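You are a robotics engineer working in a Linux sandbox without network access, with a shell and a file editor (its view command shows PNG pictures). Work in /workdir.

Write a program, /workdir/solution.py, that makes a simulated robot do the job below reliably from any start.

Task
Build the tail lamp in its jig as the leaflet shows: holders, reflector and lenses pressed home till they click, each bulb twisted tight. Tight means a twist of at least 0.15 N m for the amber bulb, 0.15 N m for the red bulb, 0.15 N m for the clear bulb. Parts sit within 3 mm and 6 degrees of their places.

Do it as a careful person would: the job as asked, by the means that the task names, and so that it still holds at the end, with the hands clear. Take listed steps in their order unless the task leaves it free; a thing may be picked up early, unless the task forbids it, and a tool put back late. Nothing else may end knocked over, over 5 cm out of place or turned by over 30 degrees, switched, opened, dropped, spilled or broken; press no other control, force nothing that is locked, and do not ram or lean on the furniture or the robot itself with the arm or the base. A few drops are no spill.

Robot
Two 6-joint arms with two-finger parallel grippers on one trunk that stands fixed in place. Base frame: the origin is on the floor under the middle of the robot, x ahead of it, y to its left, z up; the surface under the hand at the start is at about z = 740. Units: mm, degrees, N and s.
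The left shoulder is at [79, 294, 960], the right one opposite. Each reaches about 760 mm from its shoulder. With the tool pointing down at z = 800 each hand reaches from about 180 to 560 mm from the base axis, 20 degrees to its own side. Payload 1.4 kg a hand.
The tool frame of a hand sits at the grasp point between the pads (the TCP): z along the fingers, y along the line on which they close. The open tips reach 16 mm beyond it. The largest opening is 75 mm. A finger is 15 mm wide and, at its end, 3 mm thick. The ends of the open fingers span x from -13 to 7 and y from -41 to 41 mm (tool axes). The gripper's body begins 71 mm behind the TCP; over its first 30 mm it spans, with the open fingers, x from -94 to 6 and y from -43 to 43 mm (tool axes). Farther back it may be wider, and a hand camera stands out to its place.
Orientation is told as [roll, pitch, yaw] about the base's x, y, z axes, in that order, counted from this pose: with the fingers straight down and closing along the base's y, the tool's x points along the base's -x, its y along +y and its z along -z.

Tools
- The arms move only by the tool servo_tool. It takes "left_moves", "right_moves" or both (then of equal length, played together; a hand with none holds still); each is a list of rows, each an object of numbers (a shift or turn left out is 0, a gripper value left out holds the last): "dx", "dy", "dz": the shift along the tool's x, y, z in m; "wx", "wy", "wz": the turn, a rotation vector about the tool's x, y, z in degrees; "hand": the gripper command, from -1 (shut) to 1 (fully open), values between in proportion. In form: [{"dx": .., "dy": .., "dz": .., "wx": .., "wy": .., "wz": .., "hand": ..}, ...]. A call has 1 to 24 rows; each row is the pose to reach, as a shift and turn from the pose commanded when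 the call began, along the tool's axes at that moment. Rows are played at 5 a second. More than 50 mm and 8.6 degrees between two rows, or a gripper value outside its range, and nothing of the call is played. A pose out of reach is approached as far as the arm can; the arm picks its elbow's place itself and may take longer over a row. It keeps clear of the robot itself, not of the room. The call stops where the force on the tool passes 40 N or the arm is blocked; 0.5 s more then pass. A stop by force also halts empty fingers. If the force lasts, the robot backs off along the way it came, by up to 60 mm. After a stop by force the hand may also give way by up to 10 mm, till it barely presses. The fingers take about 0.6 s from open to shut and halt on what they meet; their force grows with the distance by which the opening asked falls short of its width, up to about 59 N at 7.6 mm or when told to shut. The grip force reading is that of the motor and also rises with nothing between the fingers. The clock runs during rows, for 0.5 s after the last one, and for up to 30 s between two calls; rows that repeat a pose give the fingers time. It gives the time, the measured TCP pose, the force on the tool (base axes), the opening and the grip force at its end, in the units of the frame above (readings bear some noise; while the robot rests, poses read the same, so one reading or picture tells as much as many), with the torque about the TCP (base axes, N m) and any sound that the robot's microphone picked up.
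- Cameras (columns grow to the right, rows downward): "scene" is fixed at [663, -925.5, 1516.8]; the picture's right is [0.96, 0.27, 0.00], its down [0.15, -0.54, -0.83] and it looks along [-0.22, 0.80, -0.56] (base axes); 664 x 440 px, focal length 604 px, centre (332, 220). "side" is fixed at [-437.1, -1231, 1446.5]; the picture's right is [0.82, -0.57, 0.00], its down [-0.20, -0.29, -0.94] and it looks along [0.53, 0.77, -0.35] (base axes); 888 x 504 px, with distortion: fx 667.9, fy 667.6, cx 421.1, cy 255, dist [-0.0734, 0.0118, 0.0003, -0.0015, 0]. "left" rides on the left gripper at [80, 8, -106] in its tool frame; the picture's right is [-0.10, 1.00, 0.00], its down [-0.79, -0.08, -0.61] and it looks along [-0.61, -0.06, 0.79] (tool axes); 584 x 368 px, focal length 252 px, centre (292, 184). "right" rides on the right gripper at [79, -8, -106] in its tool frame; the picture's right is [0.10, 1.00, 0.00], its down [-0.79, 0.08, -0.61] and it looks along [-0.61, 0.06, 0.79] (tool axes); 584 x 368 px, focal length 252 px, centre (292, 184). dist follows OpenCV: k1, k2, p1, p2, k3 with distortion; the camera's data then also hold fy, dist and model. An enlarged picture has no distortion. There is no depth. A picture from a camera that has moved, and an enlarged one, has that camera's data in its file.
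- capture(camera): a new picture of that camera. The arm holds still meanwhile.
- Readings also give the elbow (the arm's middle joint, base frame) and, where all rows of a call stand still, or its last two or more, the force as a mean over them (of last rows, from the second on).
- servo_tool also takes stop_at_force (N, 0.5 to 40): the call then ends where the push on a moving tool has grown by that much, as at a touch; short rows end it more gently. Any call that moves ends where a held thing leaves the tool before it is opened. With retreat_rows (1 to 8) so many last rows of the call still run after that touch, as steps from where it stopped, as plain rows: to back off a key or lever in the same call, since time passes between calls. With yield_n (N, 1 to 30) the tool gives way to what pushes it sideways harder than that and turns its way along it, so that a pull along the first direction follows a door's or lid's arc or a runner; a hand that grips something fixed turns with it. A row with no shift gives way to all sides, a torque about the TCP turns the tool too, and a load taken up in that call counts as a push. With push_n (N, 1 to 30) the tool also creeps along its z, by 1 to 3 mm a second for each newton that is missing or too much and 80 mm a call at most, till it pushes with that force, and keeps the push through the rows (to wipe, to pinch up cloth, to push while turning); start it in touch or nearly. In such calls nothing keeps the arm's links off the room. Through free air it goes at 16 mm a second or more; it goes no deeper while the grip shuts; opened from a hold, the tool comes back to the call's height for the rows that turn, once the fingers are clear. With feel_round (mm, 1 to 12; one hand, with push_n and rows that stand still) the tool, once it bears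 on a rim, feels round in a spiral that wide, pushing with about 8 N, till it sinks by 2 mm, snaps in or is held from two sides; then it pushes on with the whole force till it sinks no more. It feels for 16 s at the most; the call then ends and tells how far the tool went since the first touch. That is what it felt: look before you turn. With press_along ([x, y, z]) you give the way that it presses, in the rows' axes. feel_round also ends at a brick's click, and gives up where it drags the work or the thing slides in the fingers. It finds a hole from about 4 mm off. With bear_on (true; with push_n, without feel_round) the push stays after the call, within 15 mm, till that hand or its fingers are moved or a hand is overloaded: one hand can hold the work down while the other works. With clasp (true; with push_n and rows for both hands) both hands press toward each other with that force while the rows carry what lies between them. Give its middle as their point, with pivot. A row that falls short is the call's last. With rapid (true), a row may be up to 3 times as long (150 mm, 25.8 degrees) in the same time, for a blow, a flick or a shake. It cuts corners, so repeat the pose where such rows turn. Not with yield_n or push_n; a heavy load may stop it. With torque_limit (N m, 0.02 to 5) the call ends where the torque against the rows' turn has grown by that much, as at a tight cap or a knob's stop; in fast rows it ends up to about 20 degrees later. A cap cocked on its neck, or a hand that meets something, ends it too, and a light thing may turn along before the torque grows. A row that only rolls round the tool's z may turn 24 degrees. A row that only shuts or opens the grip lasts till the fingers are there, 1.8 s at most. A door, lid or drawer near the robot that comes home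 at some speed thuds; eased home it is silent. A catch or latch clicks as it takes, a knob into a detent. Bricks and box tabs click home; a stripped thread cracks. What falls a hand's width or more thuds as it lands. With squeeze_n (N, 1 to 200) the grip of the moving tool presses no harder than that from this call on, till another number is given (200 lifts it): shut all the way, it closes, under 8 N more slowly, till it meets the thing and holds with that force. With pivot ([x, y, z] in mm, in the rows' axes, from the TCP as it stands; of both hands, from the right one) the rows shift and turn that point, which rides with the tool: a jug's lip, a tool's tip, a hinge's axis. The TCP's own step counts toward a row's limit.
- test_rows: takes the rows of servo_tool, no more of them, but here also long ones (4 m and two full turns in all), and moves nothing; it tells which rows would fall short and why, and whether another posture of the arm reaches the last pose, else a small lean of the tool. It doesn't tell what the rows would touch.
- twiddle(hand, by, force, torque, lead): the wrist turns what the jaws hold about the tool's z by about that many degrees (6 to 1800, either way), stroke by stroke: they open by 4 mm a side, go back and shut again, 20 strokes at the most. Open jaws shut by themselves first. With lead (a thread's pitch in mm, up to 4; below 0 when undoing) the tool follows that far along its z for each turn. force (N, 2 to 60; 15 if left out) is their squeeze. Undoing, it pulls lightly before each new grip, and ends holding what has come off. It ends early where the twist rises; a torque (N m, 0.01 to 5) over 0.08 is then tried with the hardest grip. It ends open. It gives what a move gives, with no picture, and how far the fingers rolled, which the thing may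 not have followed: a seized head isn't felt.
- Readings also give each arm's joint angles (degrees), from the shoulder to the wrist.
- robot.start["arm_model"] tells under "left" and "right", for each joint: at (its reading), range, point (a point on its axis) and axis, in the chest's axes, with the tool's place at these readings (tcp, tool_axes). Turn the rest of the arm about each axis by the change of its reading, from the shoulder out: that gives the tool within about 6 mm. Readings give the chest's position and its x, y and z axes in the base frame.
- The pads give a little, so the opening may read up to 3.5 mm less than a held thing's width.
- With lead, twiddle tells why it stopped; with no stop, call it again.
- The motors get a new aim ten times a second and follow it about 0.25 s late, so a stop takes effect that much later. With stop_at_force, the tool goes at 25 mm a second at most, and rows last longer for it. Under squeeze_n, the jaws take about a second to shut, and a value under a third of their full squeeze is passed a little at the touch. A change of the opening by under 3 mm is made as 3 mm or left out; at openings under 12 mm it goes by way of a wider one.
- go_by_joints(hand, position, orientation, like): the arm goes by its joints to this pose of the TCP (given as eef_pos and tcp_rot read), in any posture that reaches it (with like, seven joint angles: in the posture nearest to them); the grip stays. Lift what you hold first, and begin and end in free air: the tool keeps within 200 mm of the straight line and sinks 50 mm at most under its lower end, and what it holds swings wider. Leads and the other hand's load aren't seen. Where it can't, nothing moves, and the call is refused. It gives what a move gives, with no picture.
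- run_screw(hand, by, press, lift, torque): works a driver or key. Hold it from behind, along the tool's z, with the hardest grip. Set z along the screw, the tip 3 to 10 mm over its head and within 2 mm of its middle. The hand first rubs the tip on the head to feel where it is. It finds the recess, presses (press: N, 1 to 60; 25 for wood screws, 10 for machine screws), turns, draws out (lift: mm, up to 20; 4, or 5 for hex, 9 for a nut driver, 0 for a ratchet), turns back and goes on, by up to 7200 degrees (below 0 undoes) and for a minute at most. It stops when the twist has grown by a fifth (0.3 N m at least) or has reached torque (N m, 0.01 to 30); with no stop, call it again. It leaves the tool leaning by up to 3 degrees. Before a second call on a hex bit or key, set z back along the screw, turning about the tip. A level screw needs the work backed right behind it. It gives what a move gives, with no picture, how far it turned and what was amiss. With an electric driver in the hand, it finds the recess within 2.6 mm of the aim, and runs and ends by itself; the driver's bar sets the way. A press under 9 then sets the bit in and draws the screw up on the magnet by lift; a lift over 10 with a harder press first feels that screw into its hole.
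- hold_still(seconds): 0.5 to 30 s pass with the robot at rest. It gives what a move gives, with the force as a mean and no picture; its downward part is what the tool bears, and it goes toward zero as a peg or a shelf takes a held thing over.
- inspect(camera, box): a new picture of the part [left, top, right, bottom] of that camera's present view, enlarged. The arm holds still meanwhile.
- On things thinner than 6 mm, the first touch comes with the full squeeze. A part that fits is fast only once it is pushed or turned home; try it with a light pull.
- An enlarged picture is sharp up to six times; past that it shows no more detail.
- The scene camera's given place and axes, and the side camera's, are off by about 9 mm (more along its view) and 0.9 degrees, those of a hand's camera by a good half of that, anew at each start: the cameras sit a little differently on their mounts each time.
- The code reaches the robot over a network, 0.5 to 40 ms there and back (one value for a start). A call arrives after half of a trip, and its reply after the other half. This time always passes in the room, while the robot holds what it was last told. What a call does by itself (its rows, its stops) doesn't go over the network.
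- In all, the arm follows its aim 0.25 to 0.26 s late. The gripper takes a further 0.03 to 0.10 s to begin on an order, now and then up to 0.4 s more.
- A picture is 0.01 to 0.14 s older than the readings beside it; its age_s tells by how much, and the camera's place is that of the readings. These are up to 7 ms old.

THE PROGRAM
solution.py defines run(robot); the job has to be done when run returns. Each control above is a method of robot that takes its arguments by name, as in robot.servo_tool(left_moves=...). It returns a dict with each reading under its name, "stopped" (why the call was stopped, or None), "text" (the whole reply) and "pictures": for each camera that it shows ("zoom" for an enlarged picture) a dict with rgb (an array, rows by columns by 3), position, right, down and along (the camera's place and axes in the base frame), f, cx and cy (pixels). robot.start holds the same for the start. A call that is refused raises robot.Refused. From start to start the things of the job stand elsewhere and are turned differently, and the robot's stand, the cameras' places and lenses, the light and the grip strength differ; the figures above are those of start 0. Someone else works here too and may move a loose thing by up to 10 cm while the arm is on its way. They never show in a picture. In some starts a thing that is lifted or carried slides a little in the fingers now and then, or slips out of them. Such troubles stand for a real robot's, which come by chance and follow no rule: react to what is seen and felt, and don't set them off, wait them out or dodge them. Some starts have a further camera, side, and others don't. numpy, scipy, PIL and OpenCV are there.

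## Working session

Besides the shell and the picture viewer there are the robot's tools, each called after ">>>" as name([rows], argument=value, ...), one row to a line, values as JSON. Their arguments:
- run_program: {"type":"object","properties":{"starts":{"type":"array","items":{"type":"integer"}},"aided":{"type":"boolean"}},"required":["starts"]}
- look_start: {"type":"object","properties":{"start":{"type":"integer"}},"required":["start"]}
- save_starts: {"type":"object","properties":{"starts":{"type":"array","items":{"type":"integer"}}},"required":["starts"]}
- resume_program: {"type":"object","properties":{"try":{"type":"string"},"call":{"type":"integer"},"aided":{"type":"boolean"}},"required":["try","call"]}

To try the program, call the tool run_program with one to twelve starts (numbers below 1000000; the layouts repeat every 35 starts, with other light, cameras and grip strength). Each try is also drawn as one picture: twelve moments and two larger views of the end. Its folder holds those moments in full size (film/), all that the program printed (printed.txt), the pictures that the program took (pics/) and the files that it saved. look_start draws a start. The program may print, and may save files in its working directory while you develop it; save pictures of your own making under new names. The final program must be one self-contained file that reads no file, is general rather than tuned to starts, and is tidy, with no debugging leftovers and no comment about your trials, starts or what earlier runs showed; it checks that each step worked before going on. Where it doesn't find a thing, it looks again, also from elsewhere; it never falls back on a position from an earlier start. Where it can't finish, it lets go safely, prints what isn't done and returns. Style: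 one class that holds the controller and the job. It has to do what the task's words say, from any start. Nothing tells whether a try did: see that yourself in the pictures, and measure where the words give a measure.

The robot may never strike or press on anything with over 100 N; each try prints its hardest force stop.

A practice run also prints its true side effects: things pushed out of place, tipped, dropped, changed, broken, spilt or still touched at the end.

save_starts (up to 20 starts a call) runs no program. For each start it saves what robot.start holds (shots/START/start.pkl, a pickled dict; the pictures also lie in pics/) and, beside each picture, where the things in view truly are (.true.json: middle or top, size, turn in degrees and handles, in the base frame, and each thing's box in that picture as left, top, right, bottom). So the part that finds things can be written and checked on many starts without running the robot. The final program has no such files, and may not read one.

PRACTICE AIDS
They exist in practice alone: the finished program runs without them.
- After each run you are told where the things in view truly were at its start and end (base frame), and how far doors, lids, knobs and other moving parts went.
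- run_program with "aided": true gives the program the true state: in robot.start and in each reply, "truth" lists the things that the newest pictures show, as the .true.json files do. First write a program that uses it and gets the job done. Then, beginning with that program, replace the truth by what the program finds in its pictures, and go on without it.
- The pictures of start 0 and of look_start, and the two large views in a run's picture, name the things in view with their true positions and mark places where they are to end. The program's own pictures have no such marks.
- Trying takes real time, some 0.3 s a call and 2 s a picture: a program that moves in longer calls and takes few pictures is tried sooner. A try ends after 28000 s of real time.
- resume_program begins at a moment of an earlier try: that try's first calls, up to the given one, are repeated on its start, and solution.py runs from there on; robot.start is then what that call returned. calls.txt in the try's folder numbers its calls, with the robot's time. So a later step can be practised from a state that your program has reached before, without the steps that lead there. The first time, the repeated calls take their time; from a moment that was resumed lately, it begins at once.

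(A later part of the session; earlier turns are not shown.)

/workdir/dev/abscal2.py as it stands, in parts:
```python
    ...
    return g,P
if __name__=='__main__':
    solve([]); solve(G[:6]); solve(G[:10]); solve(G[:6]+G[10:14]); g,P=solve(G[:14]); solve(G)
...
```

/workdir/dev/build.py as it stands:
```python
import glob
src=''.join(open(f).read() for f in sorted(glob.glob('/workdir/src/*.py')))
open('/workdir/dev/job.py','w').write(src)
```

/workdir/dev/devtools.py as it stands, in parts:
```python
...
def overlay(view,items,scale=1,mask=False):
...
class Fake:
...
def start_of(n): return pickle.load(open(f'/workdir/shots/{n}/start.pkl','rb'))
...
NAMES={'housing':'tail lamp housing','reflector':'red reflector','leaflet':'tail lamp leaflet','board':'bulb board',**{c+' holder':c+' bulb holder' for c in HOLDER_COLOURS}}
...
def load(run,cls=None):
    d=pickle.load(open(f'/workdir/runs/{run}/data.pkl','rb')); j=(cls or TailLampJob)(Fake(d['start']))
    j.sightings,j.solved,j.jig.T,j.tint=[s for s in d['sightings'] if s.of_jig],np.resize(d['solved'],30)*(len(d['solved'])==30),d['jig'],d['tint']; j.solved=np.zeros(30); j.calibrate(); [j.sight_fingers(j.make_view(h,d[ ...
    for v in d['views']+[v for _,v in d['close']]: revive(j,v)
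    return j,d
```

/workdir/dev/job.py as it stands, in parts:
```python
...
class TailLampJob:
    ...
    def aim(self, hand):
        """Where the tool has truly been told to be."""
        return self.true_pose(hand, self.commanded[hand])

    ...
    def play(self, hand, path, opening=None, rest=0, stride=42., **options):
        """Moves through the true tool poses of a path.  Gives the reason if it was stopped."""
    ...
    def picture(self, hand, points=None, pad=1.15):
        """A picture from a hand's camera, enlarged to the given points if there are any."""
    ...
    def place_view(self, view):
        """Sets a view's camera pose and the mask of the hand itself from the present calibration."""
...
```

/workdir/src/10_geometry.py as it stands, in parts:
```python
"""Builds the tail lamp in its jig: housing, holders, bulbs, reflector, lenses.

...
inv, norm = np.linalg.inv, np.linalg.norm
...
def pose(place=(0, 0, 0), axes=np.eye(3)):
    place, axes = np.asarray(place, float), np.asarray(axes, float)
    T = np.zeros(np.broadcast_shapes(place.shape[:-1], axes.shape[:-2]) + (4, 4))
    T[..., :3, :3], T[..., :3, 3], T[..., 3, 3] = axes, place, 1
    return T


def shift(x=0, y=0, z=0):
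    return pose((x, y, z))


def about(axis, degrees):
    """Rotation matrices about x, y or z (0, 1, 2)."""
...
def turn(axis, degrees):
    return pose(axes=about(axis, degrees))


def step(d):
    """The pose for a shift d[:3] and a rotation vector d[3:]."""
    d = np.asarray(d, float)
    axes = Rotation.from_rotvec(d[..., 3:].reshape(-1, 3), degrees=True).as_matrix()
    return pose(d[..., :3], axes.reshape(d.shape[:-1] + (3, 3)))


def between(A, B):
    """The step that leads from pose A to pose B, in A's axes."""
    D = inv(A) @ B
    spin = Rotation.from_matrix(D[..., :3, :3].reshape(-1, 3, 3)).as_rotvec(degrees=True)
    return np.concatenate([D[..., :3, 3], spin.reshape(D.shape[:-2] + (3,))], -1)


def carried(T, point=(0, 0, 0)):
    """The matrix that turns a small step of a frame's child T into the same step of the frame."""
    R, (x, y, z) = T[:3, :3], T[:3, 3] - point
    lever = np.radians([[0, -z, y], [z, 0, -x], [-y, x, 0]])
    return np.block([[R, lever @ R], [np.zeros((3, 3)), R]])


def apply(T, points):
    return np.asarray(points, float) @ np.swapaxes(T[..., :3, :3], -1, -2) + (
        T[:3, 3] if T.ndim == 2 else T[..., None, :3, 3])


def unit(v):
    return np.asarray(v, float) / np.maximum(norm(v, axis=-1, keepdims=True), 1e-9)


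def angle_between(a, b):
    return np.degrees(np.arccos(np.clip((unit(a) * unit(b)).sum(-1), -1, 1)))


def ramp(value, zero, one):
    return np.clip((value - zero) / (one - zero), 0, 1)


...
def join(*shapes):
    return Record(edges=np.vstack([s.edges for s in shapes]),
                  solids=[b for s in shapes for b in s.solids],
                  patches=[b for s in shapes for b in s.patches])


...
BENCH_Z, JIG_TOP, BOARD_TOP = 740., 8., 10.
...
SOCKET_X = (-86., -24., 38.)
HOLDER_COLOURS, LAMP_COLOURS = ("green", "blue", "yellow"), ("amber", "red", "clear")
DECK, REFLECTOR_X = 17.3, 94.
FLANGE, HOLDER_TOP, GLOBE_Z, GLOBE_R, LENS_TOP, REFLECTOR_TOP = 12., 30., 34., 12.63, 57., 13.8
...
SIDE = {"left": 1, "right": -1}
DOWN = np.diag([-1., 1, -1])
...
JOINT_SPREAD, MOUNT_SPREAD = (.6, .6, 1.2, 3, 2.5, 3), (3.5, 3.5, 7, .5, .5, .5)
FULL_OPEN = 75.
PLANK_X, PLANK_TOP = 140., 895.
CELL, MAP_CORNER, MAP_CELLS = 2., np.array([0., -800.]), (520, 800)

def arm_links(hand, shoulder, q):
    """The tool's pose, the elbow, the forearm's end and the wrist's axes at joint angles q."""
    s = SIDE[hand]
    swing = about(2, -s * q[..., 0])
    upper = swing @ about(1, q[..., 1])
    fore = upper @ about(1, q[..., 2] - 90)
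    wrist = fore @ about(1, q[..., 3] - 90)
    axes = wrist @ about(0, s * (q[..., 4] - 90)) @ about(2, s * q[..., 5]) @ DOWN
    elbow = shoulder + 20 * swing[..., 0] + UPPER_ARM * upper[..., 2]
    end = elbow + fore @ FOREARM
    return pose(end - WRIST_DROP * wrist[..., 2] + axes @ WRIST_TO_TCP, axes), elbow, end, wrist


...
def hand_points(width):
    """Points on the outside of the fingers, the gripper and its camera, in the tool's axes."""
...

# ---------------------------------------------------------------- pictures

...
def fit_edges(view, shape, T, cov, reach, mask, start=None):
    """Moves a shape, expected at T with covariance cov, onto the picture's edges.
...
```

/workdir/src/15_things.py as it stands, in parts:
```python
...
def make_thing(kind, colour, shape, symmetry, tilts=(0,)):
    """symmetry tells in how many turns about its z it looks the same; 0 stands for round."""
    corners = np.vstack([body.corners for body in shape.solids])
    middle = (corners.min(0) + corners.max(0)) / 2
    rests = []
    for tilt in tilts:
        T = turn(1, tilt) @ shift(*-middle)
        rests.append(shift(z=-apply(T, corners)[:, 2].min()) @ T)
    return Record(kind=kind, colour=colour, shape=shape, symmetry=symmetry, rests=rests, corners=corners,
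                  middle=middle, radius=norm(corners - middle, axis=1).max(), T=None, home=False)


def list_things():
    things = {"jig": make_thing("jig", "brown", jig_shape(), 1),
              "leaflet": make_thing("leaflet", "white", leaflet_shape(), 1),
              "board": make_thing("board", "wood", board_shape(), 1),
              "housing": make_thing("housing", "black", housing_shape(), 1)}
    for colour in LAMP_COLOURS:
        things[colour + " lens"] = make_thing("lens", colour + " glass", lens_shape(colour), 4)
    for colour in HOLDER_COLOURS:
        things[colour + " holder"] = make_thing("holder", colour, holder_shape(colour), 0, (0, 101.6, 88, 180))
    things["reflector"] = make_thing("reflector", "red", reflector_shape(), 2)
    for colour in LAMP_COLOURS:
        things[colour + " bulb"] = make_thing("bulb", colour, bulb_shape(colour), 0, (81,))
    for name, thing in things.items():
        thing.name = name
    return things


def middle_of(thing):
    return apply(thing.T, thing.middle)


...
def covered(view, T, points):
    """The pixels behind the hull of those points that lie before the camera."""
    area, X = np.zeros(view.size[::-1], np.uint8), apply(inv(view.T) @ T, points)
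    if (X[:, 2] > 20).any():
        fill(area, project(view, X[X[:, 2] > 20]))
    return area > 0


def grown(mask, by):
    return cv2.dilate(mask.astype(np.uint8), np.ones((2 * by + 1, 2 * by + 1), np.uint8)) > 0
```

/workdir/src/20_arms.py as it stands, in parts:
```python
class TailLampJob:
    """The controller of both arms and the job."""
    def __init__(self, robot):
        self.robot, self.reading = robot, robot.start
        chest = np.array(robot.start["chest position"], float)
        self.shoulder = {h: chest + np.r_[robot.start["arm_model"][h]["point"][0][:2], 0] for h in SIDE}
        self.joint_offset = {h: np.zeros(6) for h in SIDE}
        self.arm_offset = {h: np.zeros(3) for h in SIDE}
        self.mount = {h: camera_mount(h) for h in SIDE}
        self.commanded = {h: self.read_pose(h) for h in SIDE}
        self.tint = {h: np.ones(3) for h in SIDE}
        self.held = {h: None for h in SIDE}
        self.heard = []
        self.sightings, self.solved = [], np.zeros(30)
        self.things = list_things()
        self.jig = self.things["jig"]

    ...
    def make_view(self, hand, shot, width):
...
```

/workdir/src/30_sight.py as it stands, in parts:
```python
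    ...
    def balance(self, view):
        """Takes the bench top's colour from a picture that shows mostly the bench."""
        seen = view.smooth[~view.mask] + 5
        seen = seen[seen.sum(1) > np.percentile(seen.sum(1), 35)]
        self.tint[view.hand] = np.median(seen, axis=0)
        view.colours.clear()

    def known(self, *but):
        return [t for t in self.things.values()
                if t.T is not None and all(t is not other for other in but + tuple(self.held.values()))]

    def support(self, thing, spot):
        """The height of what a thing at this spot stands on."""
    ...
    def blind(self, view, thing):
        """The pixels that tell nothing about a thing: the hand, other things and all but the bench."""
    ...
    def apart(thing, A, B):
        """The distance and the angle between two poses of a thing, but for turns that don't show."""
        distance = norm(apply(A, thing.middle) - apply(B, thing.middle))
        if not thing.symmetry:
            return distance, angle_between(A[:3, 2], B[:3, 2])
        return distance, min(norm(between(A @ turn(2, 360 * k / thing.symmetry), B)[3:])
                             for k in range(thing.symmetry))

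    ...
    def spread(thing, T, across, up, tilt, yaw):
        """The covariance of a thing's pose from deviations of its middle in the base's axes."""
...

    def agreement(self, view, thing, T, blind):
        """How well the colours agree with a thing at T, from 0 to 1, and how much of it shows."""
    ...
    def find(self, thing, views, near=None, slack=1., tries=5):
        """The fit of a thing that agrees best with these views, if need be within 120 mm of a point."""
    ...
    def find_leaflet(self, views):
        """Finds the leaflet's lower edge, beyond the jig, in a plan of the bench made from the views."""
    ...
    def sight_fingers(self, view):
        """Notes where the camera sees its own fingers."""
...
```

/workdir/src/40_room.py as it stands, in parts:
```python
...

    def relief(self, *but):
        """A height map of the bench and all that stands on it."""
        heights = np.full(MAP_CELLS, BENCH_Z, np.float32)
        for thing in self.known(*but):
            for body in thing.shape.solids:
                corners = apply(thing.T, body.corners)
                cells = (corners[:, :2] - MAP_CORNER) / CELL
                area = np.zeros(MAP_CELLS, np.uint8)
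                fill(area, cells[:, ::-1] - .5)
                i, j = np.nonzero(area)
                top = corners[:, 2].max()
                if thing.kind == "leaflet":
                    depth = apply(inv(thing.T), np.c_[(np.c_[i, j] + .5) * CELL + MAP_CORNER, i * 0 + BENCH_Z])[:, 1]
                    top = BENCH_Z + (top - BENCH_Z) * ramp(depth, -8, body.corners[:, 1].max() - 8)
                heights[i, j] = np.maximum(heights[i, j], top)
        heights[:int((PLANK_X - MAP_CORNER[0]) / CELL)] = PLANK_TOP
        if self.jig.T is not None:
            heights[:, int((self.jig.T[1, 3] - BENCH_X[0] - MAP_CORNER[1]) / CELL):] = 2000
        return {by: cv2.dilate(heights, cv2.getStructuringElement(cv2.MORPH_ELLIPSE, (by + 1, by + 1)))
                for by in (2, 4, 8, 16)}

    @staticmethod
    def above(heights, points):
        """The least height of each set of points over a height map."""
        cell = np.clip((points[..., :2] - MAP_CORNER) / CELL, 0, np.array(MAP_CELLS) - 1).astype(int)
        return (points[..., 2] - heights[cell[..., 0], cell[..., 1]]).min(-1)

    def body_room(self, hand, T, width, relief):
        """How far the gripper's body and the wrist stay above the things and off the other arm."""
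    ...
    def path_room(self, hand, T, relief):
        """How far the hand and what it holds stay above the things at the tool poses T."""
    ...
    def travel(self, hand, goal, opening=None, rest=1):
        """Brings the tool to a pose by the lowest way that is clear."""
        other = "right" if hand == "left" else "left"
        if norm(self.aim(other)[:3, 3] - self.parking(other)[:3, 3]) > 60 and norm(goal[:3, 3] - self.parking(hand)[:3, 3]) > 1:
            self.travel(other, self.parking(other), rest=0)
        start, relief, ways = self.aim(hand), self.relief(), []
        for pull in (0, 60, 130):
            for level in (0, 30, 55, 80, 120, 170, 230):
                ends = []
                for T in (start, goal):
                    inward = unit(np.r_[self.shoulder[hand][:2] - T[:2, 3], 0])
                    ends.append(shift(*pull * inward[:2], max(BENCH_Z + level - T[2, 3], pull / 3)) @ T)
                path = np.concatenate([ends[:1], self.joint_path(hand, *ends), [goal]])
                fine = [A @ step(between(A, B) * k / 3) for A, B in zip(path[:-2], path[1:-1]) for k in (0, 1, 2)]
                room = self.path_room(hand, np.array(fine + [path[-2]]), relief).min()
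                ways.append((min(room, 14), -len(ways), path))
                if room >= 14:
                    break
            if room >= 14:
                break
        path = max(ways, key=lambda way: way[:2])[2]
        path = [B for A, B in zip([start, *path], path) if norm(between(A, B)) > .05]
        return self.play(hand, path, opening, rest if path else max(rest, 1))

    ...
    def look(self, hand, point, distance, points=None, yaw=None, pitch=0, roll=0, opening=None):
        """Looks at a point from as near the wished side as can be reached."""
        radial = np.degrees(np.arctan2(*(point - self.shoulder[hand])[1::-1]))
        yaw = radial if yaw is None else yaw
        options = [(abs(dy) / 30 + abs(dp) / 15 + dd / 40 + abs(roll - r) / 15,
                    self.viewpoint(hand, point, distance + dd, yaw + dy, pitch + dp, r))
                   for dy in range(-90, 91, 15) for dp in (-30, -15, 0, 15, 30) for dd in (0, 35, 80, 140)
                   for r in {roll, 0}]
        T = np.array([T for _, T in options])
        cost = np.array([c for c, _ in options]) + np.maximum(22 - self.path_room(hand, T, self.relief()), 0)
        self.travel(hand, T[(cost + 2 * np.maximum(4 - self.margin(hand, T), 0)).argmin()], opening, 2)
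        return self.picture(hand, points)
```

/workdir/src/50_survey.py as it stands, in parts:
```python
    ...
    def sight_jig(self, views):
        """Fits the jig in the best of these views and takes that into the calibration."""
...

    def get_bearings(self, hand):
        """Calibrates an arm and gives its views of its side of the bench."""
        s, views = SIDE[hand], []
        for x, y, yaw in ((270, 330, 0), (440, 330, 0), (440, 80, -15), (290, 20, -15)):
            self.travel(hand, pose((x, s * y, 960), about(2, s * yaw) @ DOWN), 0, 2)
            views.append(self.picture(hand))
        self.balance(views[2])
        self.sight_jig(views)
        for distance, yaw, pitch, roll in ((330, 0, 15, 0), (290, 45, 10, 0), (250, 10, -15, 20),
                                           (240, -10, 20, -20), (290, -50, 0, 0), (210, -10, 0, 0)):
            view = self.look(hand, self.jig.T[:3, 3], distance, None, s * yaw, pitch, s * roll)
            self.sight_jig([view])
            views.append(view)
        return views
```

```bash
cd /workdir; python3 - <<'E'
p='src/15_things.py'; s=open(p).read()
s=s.replace('''def list_things():''','''def make_grasps(thing, holds, floor, leans):
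    """The ways to hold a thing.  Each has the tool's poses in the thing's axes for all turns that don't show.

    A hold gives the point that comes between the pads, the turn of the jaws, the width there and a
    cost.  Coming from above, the fingers stay higher on the thing than floor."""
    turns = turn(2, np.linspace(0, 360, thing.symmetry or 24, endpoint=False))
    grasps = []
    for point, spin, width, cost in holds:
        for lean in leans:
            G = shift(*point) @ turn(2, spin) @ turn(1, lean) @ pose(axes=DOWN) @ shift(*-PAD)
            if abs(lean) < 75:
                G = shift(z=max(floor - apply(G, hand_points(width)[:36])[:, 2].min(), 0)) @ G
            grasps.append(Record(poses=turns @ G, width=width, lean=lean, cost=cost))
    return grasps


def list_things():''')
s=s.replace('''    for name, thing in things.items():
        thing.name = name
''','''    ways = {"housing": ([((x, 0, 10), spin, 57.6, abs(x) / 30) for x in (0, -30, 30) for spin in (0, 180)],
                        2.5, range(-36, 37, 12)),
            "holder": ([((0, 0, 25), 0, 25.6, 0)], 19, range(-120, 121, 6)),
            "bulb": ([((0, 0, GLOBE_Z), 0, 2 * GLOBE_R, 0)], 0, range(-96, 97, 6)),
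            "reflector": ([((0, 0, 10), 0, 45.6, 0), ((0, 0, 10), 90, 30, .3)], 5.3, range(-48, 49, 12)),
            "lens": ([((0, 0, 38), 0, 56, 0)], 0, range(-48, 49, 12))}
    for name, thing in things.items():
        thing.name = name
        if thing.kind in ways:
            thing.grasps = make_grasps(thing, *ways[thing.kind])
''')
open(p,'w').write(s)
p='src/10_geometry.py'; s=open(p).read()
s=s.replace("FULL_OPEN = 75.\n","FULL_OPEN, JAW_GAP, PAD = 75., 5.5, np.array([-1.5, 0, 8])\nHOVER = 60.\n")
open(p,'w').write(s)
E
cat > src/45_plan.py <<'E'

    # ------------------------------------------------------------ planning

    def tool_costs(self, hand, T, width, relief):
        """How awkward it is to come down to the tool poses T with the jaws round so wide a thing."""
        cost = np.full(T.shape[:-2], 99.)
        fit = (T[..., 2, 2] < -.42) & (np.abs(T[..., 2, 1]) < .3)
        margin = np.minimum(self.margin(hand, T[fit]), self.margin(hand, shift(z=HOVER) @ T[fit]))
        fit[fit] = margin > -1
        T, margin, opening = T[fit], margin[margin > -1], min(width + 2 * JAW_GAP, FULL_OPEN)
        if len(T):
            points = hand_points(opening)
            fingers, body = apply(T, points[points[:, 2] > -30]), apply(T, points[points[:, 2] < -30])
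            cost[fit] = (2 * ramp(margin, 16, 4) + 20 * ramp(margin, 4, -1)
                         + (angle_between(T[:, :3, 2], (0, 0, -1)) / 30) ** 2 + 15 * np.abs(T[:, 2, 1])
                         + sum(weight * ramp(self.above(relief[by], fingers), 1, -4)
                               for by, weight in ((0, 25), (2, 6), (4, 2), (8, 1)))
                         + 25 * ramp(self.above(relief[4], body), 6, -4)
                         + 6 * ramp(self.body_room(hand, T, opening, relief), 14, -20))
        return cost

    def grasp_costs(self, thing, places, relief):
        """For each place of a thing and each pair of hand and grasp, the least cost and its tool pose."""
        costs, poses = [], []
        for hand in SIDE:
            for grasp in thing.grasps:
                T = places[:, None] @ grasp.poses
                cost = self.tool_costs(hand, T, grasp.width, relief) + grasp.cost
                costs.append(cost.min(1))
                poses.append(T[np.arange(len(T)), cost.argmin(1)])
        return np.stack(costs, 1), np.stack(poses, 1)

    def free_places(self, thing, relief):
        """Resting poses of a thing on the open bench, each well apart from the other things."""
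        x, y = np.meshgrid(np.arange(250, 621, 15.), self.jig.T[1, 3] + np.arange(-330, 331, 15.))
        spots = np.c_[x.ravel(), y.ravel(), np.full(x.size, BENCH_Z)]
        clear = cv2.distanceTransform((relief[0] < BENCH_Z + 1).astype(np.uint8), cv2.DIST_L2, 5) * CELL
        for spot in self.taken:
            spots = spots[norm(spots - spot, axis=1) > 45]
        rests = [rest for rest in thing.rests if rest[2, 2] > .9 or thing.kind != "holder" or rest[2, 2] < -.1 < -rest[2, 2] < .9]
        turns = np.concatenate([turn(2, np.arange(0, 360 / thing.symmetry if thing.symmetry else 1, 15)
                                     if rest[2, 2] > .9 else np.arange(0, 360, 20)) @ rest for rest in rests])
        places = pose(spots)[:, None] @ turns
        room = -self.above(clear, apply(places, thing.corners[::len(thing.corners) // 24 + 1]) * (1, 1, 0), np.max)
        if thing.kind == "housing":
            room = -self.above(clear, apply(places, thing.shape.edges[:, :3][::15]) * (1, 1, 0), np.max)
        merit = np.minimum(room.max(1), 60) - norm(spots[:, :2] - (400, 0), axis=1) / 15
        chosen = []
        while len(chosen) < 9 and merit.max() > -15:
            k = merit.argmax()
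            chosen.append(places[k][room[k] > min(22, room[k].max() - 4)])
            merit[norm(spots - spots[k], axis=1) < 75] = -99
        return np.concatenate(chosen)

    def plan(self, thing, aside=False):
        """The next move of a thing on the easiest way to its seat, by way of the bench if aside."""
        relief, ways = self.relief(thing), [(hand, grasp) for hand in SIDE for grasp in thing.grasps]
        (take,), (tools,) = self.grasp_costs(thing, thing.T[None], relief)
        seat = self.seat(thing)
        (seating,), (seat_tools,) = self.grasp_costs(thing, seat[None], self.relief(*self.loose()) if aside else relief)
        take = take + [thing.failed.count((hand, grasp.lean, grasp.width)) * 1.5 for hand, grasp in ways]
        best = (take + seating).argmin()
        cost, place, release = (take + seating)[best] + 999 * aside, seat, seat_tools[best]
        if cost > REGRASP + 3:
            places = self.free_places(thing, relief)
            there, poses = self.grasp_costs(thing, places, relief)
            onward = seating
            for _ in range(3):
                by_bench = there + REGRASP + (there + onward).min(1)[:, None]
                onward = np.minimum(seating, by_bench.min(0))
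            k, way = np.unravel_index((take + by_bench).argmin(), there.shape)
            if (take + by_bench)[k, way] < cost:
                best, cost, place, release = way, (take + by_bench)[k, way], places[k], poses[k, way]
        hand, grasp = ways[best]
        return Record(hand=hand, grasp=grasp, grip=inv(tools[best]) @ thing.T, release=release, cost=cost,
                      final=place is seat)

    def loose(self):
        return [t for t in self.things.values() if hasattr(t, "grasps") and not t.home]

    def seat(self, thing):
        """Where a thing is to end."""
        housing = self.things["housing"]
        if thing is housing:
            return self.jig.T.copy()
        frame = housing.T if housing.home else self.jig.T
        if thing.kind == "reflector":
            return frame @ shift(REFLECTOR_X, 0, DECK)
        colours = HOLDER_COLOURS if thing.kind == "holder" else LAMP_COLOURS
        height = {"holder": DECK - FLANGE, "bulb": DECK - FLANGE + HOLDER_TOP - BORE, "lens": DECK}[thing.kind]
        return frame @ shift(SOCKET_X[colours.index(thing.name.split()[0])], 0, height)
E
python3 - <<'E'
p='/workdir/src/40_room.py'; s=open(p).read()
s=s.replace("for by in (2, 4, 8, 16)}","for by in (0, 2, 4, 8, 16)}")
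s=s.replace('''    def above(heights, points):
        """The least height of each set of points over a height map."""
        cell = np.clip((points[..., :2] - MAP_CORNER) / CELL, 0, np.array(MAP_CELLS) - 1).astype(int)
        return (points[..., 2] - heights[cell[..., 0], cell[..., 1]]).min(-1)
''','''    def above(heights, points):
        """The least height of each set of points over a height map."""
        return (points[..., 2] - under(heights, points)).min(-1)
''')
open(p,'w').write(s)
p='/workdir/src/10_geometry.py'; s=open(p).read()
s=s.replace('''def arm_links(''','''def under(chart, points):
    """The values of a chart of the bench under some points."""
    cell = np.clip((points[..., :2] - MAP_CORNER) / CELL, 0, np.array(MAP_CELLS) - 1).astype(int)
    return chart[cell[..., 0], cell[..., 1]]


def arm_links(''',1)
s=s.replace("HOVER = 60.\n","HOVER, REGRASP = 60., 5.\n")
s=s.replace("DECK, REFLECTOR_X = 17.3, 94.","DECK, REFLECTOR_X, BORE = 17.3, 94., 12.")
open(p,'w').write(s)
p='/workdir/src/45_plan.py'; s=open(p).read()
a=s.index("        room = -self.above(clear, apply(places, thing.corners"); b=s.index("        merit = np.minimum")
s=s[:a]+"        room = under(clear, apply(places, thing.shape.edges[::len(thing.shape.edges) // 60, :3])).min(-1)\n"+s[b:]
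s=s.replace('''        rests = [rest for rest in thing.rests if rest[2, 2] > .9 or thing.kind != "holder" or rest[2, 2] < -.1 < -rest[2, 2] < .9]
''','')
s=s.replace("for rest in rests])","for rest in thing.rests[:2]])")
open(p,'w').write(s)
p='/workdir/src/15_things.py'; s=open(p).read()
s=s.replace("T=None, home=False)","T=None, home=False, failed=[])")
open(p,'w').write(s)
p='/workdir/src/20_arms.py'; s=open(p).read()
s=s.replace("self.heard = []","self.heard, self.taken = [], []")
open(p,'w').write(s)
E
cat > dev/evalplan.py <<'E'
from devtools import *
def truth_of(s):
    th={}
    for c in ['scene','left','right','side']:
        try: t=json.load(open(f'/workdir/shots/{s}/pics/000_{c}.true.json'))
        except: continue
        for o in t['things']: th[o['name']]=o
    return th
JIG=pickle.load(open('/workdir/dev/jigs.pkl','rb')) if glob.glob('/workdir/dev/jigs.pkl') else {}
def setup(s,rng):
    st=start_of(s); j=TailLampJob(Fake(st)); th=truth_of(s)
    if s not in JIG:
        vs=[j.make_view(h,st['pictures'][h],75.) for h in SIDE]
        for v in vs: j.balance(v)
        f=j.find(j.jig,vs,slack=6,tries=3); JIG[s]=shift(*f.T[:2,3],748)@turn(2,-90); pickle.dump(JIG,open('/workdir/dev/jigs.pkl','wb'))
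    j.jig.T=JIG[s]
    for n,t in j.things.items():
        o=th.get(NAMES.get(n,n))
        if not o: continue
        c=np.array(o['centre'])
        if n=='leaflet': t.T=shift(*c[:2],740)@turn(2,o['yaw'])@shift(0,-94)
        elif n=='board': t.T=shift(*c[:2],740)@turn(2,o['yaw']+90)
        else:
            tilt=o['tilt'] if o['tilt']!=90 else 101.6
            t.T=shift(*c)@turn(2,rng.uniform(0,360) if tilt>30 else o['yaw'])@turn(1,tilt)@shift(*-t.middle)
            if tilt>30: t.T=shift(z=j.support(t,c)-apply(t.T,t.corners)[:,2].min())@t.T
    return j
if __name__=='__main__':
  for s in map(int,sys.argv[1:]):
    j=setup(s,np.random.default_rng(s)); out=[]; t0=time.time()
    def do(t,aside):
        for k in range(4):
            m=j.plan(t,aside); tl=angle_between((t.T@inv(m.grip))[:3,2],(0,0,-1))
            out.append(f"{t.name[0]}{t.kind[:2].upper()}{'' if m.final else '>'}:{m.hand[0]}{m.grasp.lean}/{tl:.0f}={m.cost:.0f}")
            t.T=m.release@m.grip
            if m.final: t.home=True; t.T=j.seat(t); return
            if aside: return
    for t in j.loose():
        if t.T is not None and t.kind!='housing' and j.support(t,middle_of(t))==748: do(t,True)
    for kind in ('housing','holder','bulb','reflector','lens'):
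        for t in j.things.values():
            if t.kind==kind and t.T is not None: do(t,False)
    print(s,round(time.time()-t0),' '.join(out),flush=True)
E
python3 dev/build.py; cd dev; python3 evalplan.py 0 1 2 3 12 16
```

```text
0 3 yHO>:l0/0=5 rBU>:l-78/3=9 hHO:l0/0=4 gHO:l0/0=0 bHO:r54/48=19 yHO:l0/0=0 aBU:l42/39=4 rBU:l42/39=4 cBU>:r-84/3=9 cBU:l42/39=4 rRE:r-24/24=2 aLE:l0/0=0 rLE:l-12/12=1 cLE:l-12/12=0
1 2 gHO>:l0/0=5 hHO:l0/0=0 gHO:l0/0=0 bHO:l-6/6=0 yHO:r-42/42=4 aBU:l36/45=4 rBU:r-54/27=4 cBU:r-60/21=4 rRE:r-36/36=6 aLE:l0/0=0 rLE:l-24/24=1 cLE:l-12/12=0
2 2 yHO>:r0/0=5 hHO>:r0/0=5 hHO:r0/0=0 gHO:r-18/18=1 bHO:r-12/12=0 yHO:r0/0=0 aBU:r-60/21=6 rBU:l42/39=4 cBU:r42/39=4 rRE:r0/0=0 aLE:l0/0=0 rLE:l-12/12=0 cLE:l-24/24=1
3 3 hHO>:r0/0=7 hHO:r12/12=2 gHO:r-30/30=2 bHO:r-24/24=1 yHO:r-18/18=1 aBU>:r-96/21=38 aBU:r-54/27=4 rBU>:r84/15=32 rBU:r-54/27=4 cBU>:r84/15=32 cBU:r42/39=4 rRE:r12/12=0 aLE:l-36/36=3 rLE:r24/24=101 cLE>:l0/0=6 cLE:r12/12=1
12 3 hHO:l0/0=2 gHO>:l84/18=33 gHO:l54/48=27 bHO:l-6/6=0 yHO>:r-84/18=38 yHO:r-60/42=32 aBU:r-60/21=4 rBU:r-60/21=5 cBU:r48/33=4 rRE:r0/0=0 aLE:l0/0=0 rLE:l0/0=0 cLE:l-12/12=0
16 3 bHO>:l12/12=6 hHO:l-12/12=0 gHO:l6/6=99 bHO:l6/6=0 yHO:l12/12=0 aBU>:r78/3=9 aBU:l36/45=4 rBU:l36/45=5 cBU>:l84/15=26 cBU:l42/39=4 rRE:r-48/48=8 aLE:l-24/24=1 rLE:l0/0=2 cLE:l-24/24=3
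```

```bash
cd /workdir; sed -i "s/turn(2,o\['yaw'\]+90)/turn(2,o['yaw'])/" dev/evalplan.py
cat >> src/50_survey.py <<'E'

    def survey(self):
        """Calibrates both arms and finds all things."""
        for hand in SIDE:
            self.sight_fingers(self.make_view(hand, self.robot.start["pictures"][hand], self.width(hand)))
        views = [view for hand in SIDE for view in self.get_bearings(hand)]
        for view in views:
            self.place_view(view)
        self.find_leaflet([view for view in views if view.wide])
        for thing in self.things.values():
            if thing.kind not in ("jig", "leaflet"):
                self.accept(thing, self.find(thing, views, slack=2), .1)

    @staticmethod
    def accept(thing, fit, least):
        """Takes a fit as a thing's pose if it is good enough.  Turns that don't show are left out."""
        if not fit or fit.quality < least:
            return False
        T = fit.T
        if not thing.symmetry:
            x, y, z = T[:3, 2]
            T = pose(T[:3, 3], about(2, np.degrees(np.arctan2(y, x))) @ about(1, angle_between((x, y, z), (0, 0, 1))))
        thing.T, thing.quality = T, fit.quality
        return True

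    def surroundings(self, thing, by):
        return middle_of(thing) + (thing.radius + by) * np.vstack([np.eye(3)[:2], -np.eye(3)[:2], (0, 0, .4), (0, 0, -.4)])

    def examine(self, thing, view):
        """The best fit of a thing near its last place, resting or leaning."""
        fit = self.find(thing, [view], middle_of(thing), tries=3)
        if fit and fit.quality < .6:
            leaning = self.find(thing, [view], apply(fit.T, thing.middle), slack=8, tries=2)
            if leaning and leaning.quality > 1.15 * fit.quality:
                return leaning
        return fit

    def locate(self, thing):
        """Finds a thing and its neighbours in a close look; searches the bench if it has gone."""
        for attempt in range(6):
            if thing.T is None and not self.search(thing):
                return False
            hand, spot = self.plan(thing, quick=True).hand, middle_of(thing)
            radial = np.degrees(np.arctan2(*(spot - self.shoulder[hand])[1::-1]))
            view = self.look(hand, spot, max(185, 2.1 * thing.radius), self.surroundings(thing, 45),
                             radial + (0, 0, 45, -45, 80, -80)[attempt], 10, opening=FULL_OPEN)
            if self.accept(thing, self.examine(thing, view), .35 if attempt < 3 else .18):
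                if norm(middle_of(thing) - spot) < 35:
                    for other in self.loose():
                        if other is not thing and other.T is not None and norm(middle_of(other) - spot) < 75:
                            self.accept(other, self.find(other, [view], middle_of(other), tries=2), .4)
                    return True
            elif not self.accept(thing, self.find(thing, [self.picture(hand)], spot, slack=2), .15) and attempt % 2:
                thing.T = None
        return False

    def search(self, thing):
        """Looks over the whole bench for a thing."""
        views = []
        for hand in SIDE:
            views += self.overlook(hand)
            if self.accept(thing, self.find(thing, views, slack=2), .4):
                return True
        return self.accept(thing, self.find(thing, views, slack=4, tries=10), .1)
E
python3 - <<'E'
p='/workdir/src/50_survey.py'; s=open(p).read()
a=s.index("    def get_bearings"); b=s.index("        for distance, yaw, pitch, roll in")
s=s[:a]+'''    def overlook(self, hand):
        """Views from high above that cover an arm's side of the bench."""
        s, views = SIDE[hand], []
        for x, y, yaw in ((270, 330, 0), (440, 330, 0), (440, 80, -15), (290, 20, -15)):
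            self.travel(hand, pose((x, s * y, 960), about(2, s * yaw) @ DOWN), 0, 2)
            views.append(self.picture(hand))
        return views

    def get_bearings(self, hand):
        """Calibrates an arm and gives its views of the bench."""
        s, views = SIDE[hand], self.overlook(hand)
        self.balance(views[2])
        self.sight_jig(views)
        for view in views:
            self.place_view(view)
        if self.things["leaflet"].T is None:
            self.find_leaflet(views)
'''+s[b:]
s=s.replace("[view for view in views if view.wide]","views")
open(p,'w').write(s)
p='/workdir/src/45_plan.py'; s=open(p).read()
s=s.replace("def plan(self, thing, aside=False):","def plan(self, thing):")
s=s.replace('''"""The next move of a thing on the easiest way to its seat, by way of the bench if aside."""
''','''"""The next move of a thing on the easiest way to its seat; a thing in the way goes aside."""
        aside = thing.aside
''')
open(p,'w').write(s)
p='/workdir/src/50_survey.py'; s=open(p).read()
s=s.replace("self.plan(thing, quick=True).hand","self.plan(thing).hand")
open(p,'w').write(s)
p='/workdir/src/15_things.py'; s=open(p).read()
s=s.replace("T=None, home=False, failed=[])","T=None, home=False, aside=False, failed=[])")
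open(p,'w').write(s)
p='/workdir/dev/evalplan.py'; s=open(p).read()
s=s.replace("m=j.plan(t,aside);","t.aside=aside; m=j.plan(t);")
open(p,'w').write(s)
p='/workdir/src/40_room.py'; s=open(p).read()
s=s.replace('''    def relief(self, *but):
        """A height map of the bench and all that stands on it."""
        heights = np.full(MAP_CELLS, BENCH_Z, np.float32)''','''    def relief(self, *but, floor=0):
        """Height maps of the bench and all that stands on it, by how many mm they are widened."""
        heights = np.full(MAP_CELLS, BENCH_Z + floor, np.float32)''')
s=s.replace("start, relief, ways = self.aim(hand), self.relief(), []","start, relief, ways = self.aim(hand), self.relief(floor=LENS_TOP - 10), []")
s=s.replace("for level in (0, 30, 55, 80, 120, 170, 230):","for level in (0, 80, 95, 110, 130, 170, 230):")
s=s.replace("self.path_room(hand, T, self.relief()), 0)","self.path_room(hand, T, self.relief(floor=LENS_TOP - 10)), 0)")
open(p,'w').write(s)
E
cat > src/60_handling.py <<'E'

    # ------------------------------------------------------------ handling

    def steer(self, hand, goal, within=.7, opening=None, **options):
        """Moves the tool to a pose near by, making up for how far it rests from its command."""
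        for attempt in range(4):
            d = between(self.tool(hand), goal)
            if norm(d[:3]) < within and norm(d[3:]) < within and (attempt or opening is None):
                break
            stopped = self.play(hand, [self.aim(hand) @ step(d * (1 if attempt < 2 else .7))], opening, 1, 16, **options)
            if stopped:
                return stopped
        return None

    def lower(self, hand, goal, force):
        """Goes straight toward a pose till it is reached or something is met.  Gives what is left."""
        way = unit(goal[:3, 3] - self.tool(hand)[:3, 3])
        for _ in range(3):
            before = self.tool(hand)
            left = (goal[:3, 3] - before[:3, 3]) @ way
            stopped = self.play(hand, [self.aim(hand) @ inv(before) @ goal], None, 0, 5, stop_at_force=force)
            gone = (self.tool(hand)[:3, 3] - before[:3, 3]) @ way
            if not stopped or gone < 2.5:
                break
        return left - gone

    def rise(self, hand, by, opening=None, stride=25):
        return self.play(hand, [shift(z=by) @ self.aim(hand)], opening, 0, stride)

    def jaws(self, hand, opening, squeeze=200):
        self.play(hand, [], opening, 1, squeeze_n=squeeze)

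    def holds(self, hand, width):
        return -6 < self.width(hand) - width < 3

    def pick(self, thing, move):
        """Takes a thing that has just been located.  Tells whether the hand then holds it."""
        hand, expected = move.hand, thing.T
        self.travel(hand, shift(z=HOVER) @ thing.T @ inv(move.grip), FULL_OPEN, 2)
        view = self.picture(hand, self.surroundings(thing, 22))
        fit = self.refit(view, thing, expected, self.spread(thing, expected, 2.5, 1.5, 2, 2), 4)
        if not fit or fit.quality < .45 * min(thing.quality, .6) or self.apart(thing, fit.T, expected)[0] > 8:
            return False
        thing.T = self.untwisted(thing, fit.T, expected)
        grasp, opening = thing.T @ inv(move.grip), min(move.grasp.width + 2 * JAW_GAP, FULL_OPEN)
        self.steer(hand, shift(z=32) @ grasp, 1., opening)
        blocked = self.lower(hand, grasp, 10) > 5
        if not blocked:
            self.steer(hand, grasp, 1.5, stop_at_force=8)
            self.jaws(hand, 0, SQUEEZE)
        if blocked or not self.holds(hand, move.grasp.width):
            self.jaws(hand, opening)
            self.rise(hand, HOVER)
            thing.failed.append((hand, move.grasp.lean, move.grasp.width))
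            return False
        thing.grip = inv(self.tool(hand)) @ thing.T
        thing.grip = shift(y=-apply(thing.grip, move.grasp.point)[1]) @ thing.grip
        thing.width, self.held[hand] = self.width(hand), thing
        self.rise(hand, HOVER)
        return self.still_holds(hand)

    @staticmethod
    def untwisted(thing, T, like):
        """The pose T with such turns about its z as don't show, so as to be most like another."""
        D = inv(T) @ like
        spin = np.degrees(np.arctan2(D[1, 0] - D[0, 1], D[0, 0] + D[1, 1]))
        return T @ turn(2, round(spin * thing.symmetry / 360) * 360 / thing.symmetry if thing.symmetry else spin)

    def refit(self, view, thing, T, cov, reach, start=None):
        """Fits a thing that is expected within about reach mm of T, where nothing hides it."""
        mask, depth = view.mask.copy(), apply(inv(view.T) @ T, thing.middle)[2]
        if thing.kind in ("jig", "housing"):
            others = [(t, t.T) for t in self.known(thing) if t.home and t.kind != "housing"]
            others += [(t, view.T @ inv(self.mount[view.hand]) @ t.grip) for t in [self.held[view.hand]] if t and t is not thing]
            for other, place in others:
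                mask |= grown(covered(view, place, other.corners), int(1.5 + view.f / 120))
        fit = fit_edges(view, thing.shape, T, cov, reach * view.f / max(depth, 100), mask, start)
        if fit:
            fit.colour, fit.shown = self.agreement(view, thing, fit.T, mask | self.blind(view, thing))
            fit.quality = fit.colour * fit.found
        return fit

    def still_holds(self, hand):
        """Whether the jaws are still round the thing; if not, notes where it was lost."""
        thing = self.held[hand]
        if thing and self.width(hand) < thing.width - 8:
            thing.T, self.held[hand] = self.tool(hand) @ thing.grip, None
            thing.T[2, 3] = BENCH_Z + 10
        return self.held[hand] is not None

    def check_grip(self, view):
        """Sees how the held thing sits between the fingers."""
        hand, thing = view.hand, self.held[view.hand]
        tool = view.T @ inv(self.mount[hand])
        J, free = carried(inv(thing.grip) @ shift(*PAD)), 5 if thing.kind == "bulb" else 1.2
        cov = J @ np.diag(np.square([2.5, .8, 2, free, 4, free])) @ J.T
        fit = self.refit(view, thing, tool @ thing.grip, cov, 3)
        if fit:
            thing.grip = inv(tool) @ self.untwisted(thing, fit.T, tool @ thing.grip)
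        return fit

    def upright(self, hand, place):
        """The tool's pose, as near to the present one as may be, that brings the held thing to a place."""
        thing = self.held[hand]
        return self.untwisted(thing, place, self.aim(hand) @ thing.grip) @ inv(thing.grip)

    def let_go(self, hand):
        thing = self.held[hand]
        self.jaws(hand, min(thing.width + 2 * JAW_GAP + 1, FULL_OPEN))
        thing.T, self.held[hand] = self.tool(hand) @ thing.grip, None
        self.rise(hand, HOVER - 15)

    def set_down(self, thing, move):
        """Puts the held thing on the bench."""
        hand, place = move.hand, move.release @ move.grip
        self.travel(hand, shift(z=HOVER) @ move.release, rest=2)
        if not self.still_holds(hand):
            return
        self.check_grip(self.picture(hand, apply(self.tool(hand) @ thing.grip, thing.corners), 1.6))
        goal = self.upright(hand, place)
        self.steer(hand, shift(z=14) @ goal, 2)
        self.lower(hand, shift(z=-3) @ goal, 6)
        self.let_go(hand)
        thing.aside = False

    def line_up(self, thing, hand, height):
        """Brings the held thing so high over its seat as seen from there.  Gives the seat."""
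        base = self.jig if thing.kind == "housing" else self.things["housing"]
        seat = self.seat(thing)
        around = np.vstack([apply(shift(z=z) @ seat, thing.corners) for z in (0, height)])
        view = self.picture(hand, around, 1.9)
        self.check_grip(view)
        fit = self.refit(view, base, base.T, self.spread(base, base.T, 2, 1.2, .5, .6), 3)
        if fit and fit.found > .4:
            seat = fit.T @ inv(base.T) @ seat
        return seat
E
python3 - <<'E'
p='/workdir/src/15_things.py'; s=open(p).read()
s=s.replace("width=width, lean=lean, cost=cost","point=point, width=width, lean=lean, cost=cost")
open(p,'w').write(s)
p='/workdir/src/10_geometry.py'; s=open(p).read()
s=s.replace("HOVER, REGRASP = 60., 5.\n","HOVER, REGRASP, SQUEEZE = 60., 5., 30.\n")
open(p,'w').write(s)
E
cat > dev/harness.py <<'E'
from devtools import *
import os
LOG=open('log.txt','a',buffering=1)
def say(*a,show=False):
    print(*a,file=LOG)
    if show: print(*a)
class Dev(TailLampJob):
    truth={}; npic=0
    def call(s,name,**kw):
        r=super().call(name,**kw); s.ncall=getattr(s,'ncall',0)+1
        for t in r.get('truth') or []: s.truth[t['name']]=t
        if 'clock' in r and name not in('capture','inspect'):
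            h='left' if 'left_moves' in kw or kw.get('hand')=='left' else 'right'
            o={k:v for k,v in kw.items() if not k.endswith('_moves')}; n=len(kw.get(h+'_moves',[]))
            extra=[l for l in r['text'].splitlines() if not l.startswith(('clock','left_','right_','chest','truth'))]
            say(f"  #{s.ncall} t{r['clock']:.0f} {h[0]} {name if name!='servo_tool' else n} {o or ''} at{s.tool(h)[:3,3]} F{np.array(r[h+'_wrist_force'])} w{r[h+'_width']} g{r[h+'_grip_force']}",' | '.join(extra)[:400])
        return r
    def refit(s,view,thing,T,cov,reach,start=None):
        f=super().refit(view,thing,T,cov,reach,start)
        say(f' refit {thing.name}',None if not f else f"q{f.quality:.2f} found{f.found:.2f} col{f.colour:.2f} n{f.count} d{(apply(f.T,thing.middle)-apply(T,thing.middle))} rot{between(T,f.T)[3:]}",f'#{s.ncall}')
        if f:
            view.items=getattr(view,'items',[])+[(thing.shape,f.T)]; os.makedirs('ov',exist_ok=True); cv2.imwrite(f'ov/{s.ncall:03d}.png',overlay(view,view.items))
        return f
    def accept(s,thing,fit,least):
        ok=TailLampJob.accept(thing,fit,least); t=s.truth.get(NAMES.get(thing.name,thing.name))
        say(f' accept {thing.name} {ok}',None if not fit else f"q{fit.quality:.2f} at{apply(fit.T,thing.middle)} tilt{angle_between(fit.T[:3,2],(0,0,1)):.0f}", '' if not(t and fit) else f"err{apply(fit.T,thing.middle)-t['centre']} ttilt{t['tilt']}",f'#{s.ncall}')
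        return ok
    def plan(s,thing):
        m=super().plan(thing); say(f" plan {thing.name} {m.hand} lean{m.grasp.lean} cost{m.cost:.1f} final={m.final} to{m.release[:3,3]}"); return m
    def save(s,name='state.pkl'):
        pickle.dump({k:v for k,v in s.__dict__.items() if k not in('robot','reading')}|{'start':s.robot.start},open(name,'wb'))
    def restore(s,path):
        d=pickle.load(open(path,'rb')); st=d.pop('start'); s.__dict__.update(d); s.reading=s.robot.start
        real=s.robot
        class R:
            start=st
            def __getattr__(_,n): return getattr(real,n)
        s.robot=R()
def resumed(robot,path):
    d=pickle.load(open(path,'rb')); j=Dev(Fake(d['start'])); j.robot=robot; j.restore(path); return j
E
cat > solution.py <<'E'
import sys
sys.path.insert(0,'/workdir/dev')
from harness import *
def run(robot):
    j=Dev(robot); j.survey(); say('surveyed',j.ncall,show=True)
    def move(t):
        for k in range(4):
            if not j.locate(t): return None
            m=j.plan(t)
            if not j.pick(t,m): continue
            if m.final: return m
            j.set_down(t,m)
            if k==0 and t.kind!='housing' and not j.things['housing'].home: return None
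    for t in j.loose():
        if t.kind!='housing' and j.support(t,middle_of(t))==748: t.aside=True; move(t)
    t=j.things['housing']; m=move(t); h=m.hand
    j.travel(h,shift(z=45)@m.release,rest=2)
    seat=j.line_up(t,h,45)
    j.steer(h,shift(z=15)@j.upright(h,seat))
    seat=j.line_up(t,h,15)
    j.steer(h,shift(z=13)@j.upright(h,seat))
    say('left',j.lower(h,shift(z=-3)@j.upright(h,seat),8),show=True)
    j.let_go(h)
    say(between(j.jig.T,t.T),show=True); t.T=j.jig.T.copy(); t.home=True
    v=j.look(h,middle_of(t),230,None,opening=75); f=j.refit(v,t,t.T,j.spread(t,t.T,3,3,2,2),4)
    j.play(h,[],None,1); j.save(); say('saved',j.ncall,show=True)
E
python3 dev/build.py; cd dev; python3 evalplan.py 3
```

```text
3 3 hHO>:r0/0=7 hHO:r12/12=2 gHO:r-30/30=2 bHO:r-24/24=1 yHO:r-18/18=1 aBU>:r-96/21=38 aBU:r-54/27=4 rBU>:r84/15=32 rBU:r-54/27=4 cBU:r48/33=11 rRE:r12/12=0 aLE:l-36/36=3 rLE:r24/24=101 cLE>:l0/0=6 cLE:r12/12=1
```

>>> run_program(starts=[0], aided=true)

```text
start 0: the program ran to its end; ended at 194 s after 133 calls; force stops 0; side effects: none; picture: runs/010_start0/film.png
truly, at the start (base frame, mm): tail lamp housing middle [278.0, 122.0, 752.0], turned 90.0 degrees; green bulb holder middle [217.0, 132.0, 755.0], turned 96.0 degrees; blue bulb holder middle [359.0, 9.0, 756.0], turned 94.0 degrees; yellow bulb holder middle [436.0, 128.0, 763.0], turned -170.0 degrees; amber bulb middle [259.0, -201.0, 751.0], turned 123.0 degrees; red bulb middle [419.0, 75.0, 759.0], turned 36.0 degrees; clear bulb middle [482.0, -176.0, 761.0], turned -83.0 degrees; red reflector middle [598.0, -161.0, 747.0], turned -116.0 degrees; amber lens middle [361.0, 349.0, 768.0], turned -20.0 degrees; red lens middle [552.0, 135.0, 768.0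], turned 80.0 degrees; clear lens middle [543.0, 332.0, 768.0], turned -153.0 degrees; bulb board middle [406.0, -224.0, 751.0], turned -89.0 degrees; tail lamp leaflet middle [730.0, 116.0, 873.0], turned -97.0 degrees; orange lead middle [277.0, -455.0, 743.0]; white lead middle [366.0, -455.0, 743.0]; green lead middle [454.0, -455.0, 743.0]
truly, at the end (base frame, mm): tail lamp housing middle [449.0, 100.0, 760.0], turned -90.0 degrees; green bulb holder middle [217.0, 132.0, 755.0], turned 96.0 degrees; blue bulb holder middle [359.0, 9.0, 756.0], turned 94.0 degrees; yellow bulb holder middle [327.0, -76.0, 755.0], turned 9.0 degrees; amber bulb middle [259.0, -201.0, 751.0], turned 123.0 degrees; red bulb middle [342.0, -53.0, 763.0], turned 28.0 degrees; clear bulb middle [482.0, -176.0, 761.0], turned -83.0 degrees; red reflector middle [598.0, -161.0, 747.0], turned -116.0 degrees; amber lens middle [361.0, 349.0, 768.0], turned -20.0 degrees; red lens middle [552.0, 135.0, 768.0], turned 80.0 degrees; clear lens middle [543.0, 332.0, 768.0], turned -153.0 degrees; tail lamp leaflet middle [730.0, 116.0, 873.0], turned -97.0 degrees; orange lead middle [277.0, -455.0, 743.0]; white lead middle [366.0, -455.0, 743.0]; bulb board middle [406.0, -224.0, 751.0], turned -89.0 degrees; orange plug middle [256.0, -553.0, 747.0], turned -180.0 degrees
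surveyed 42
left 4.310361812992694
[ 0.6  2.6  0.2  0.9  0.  -0.1]
saved 133
```

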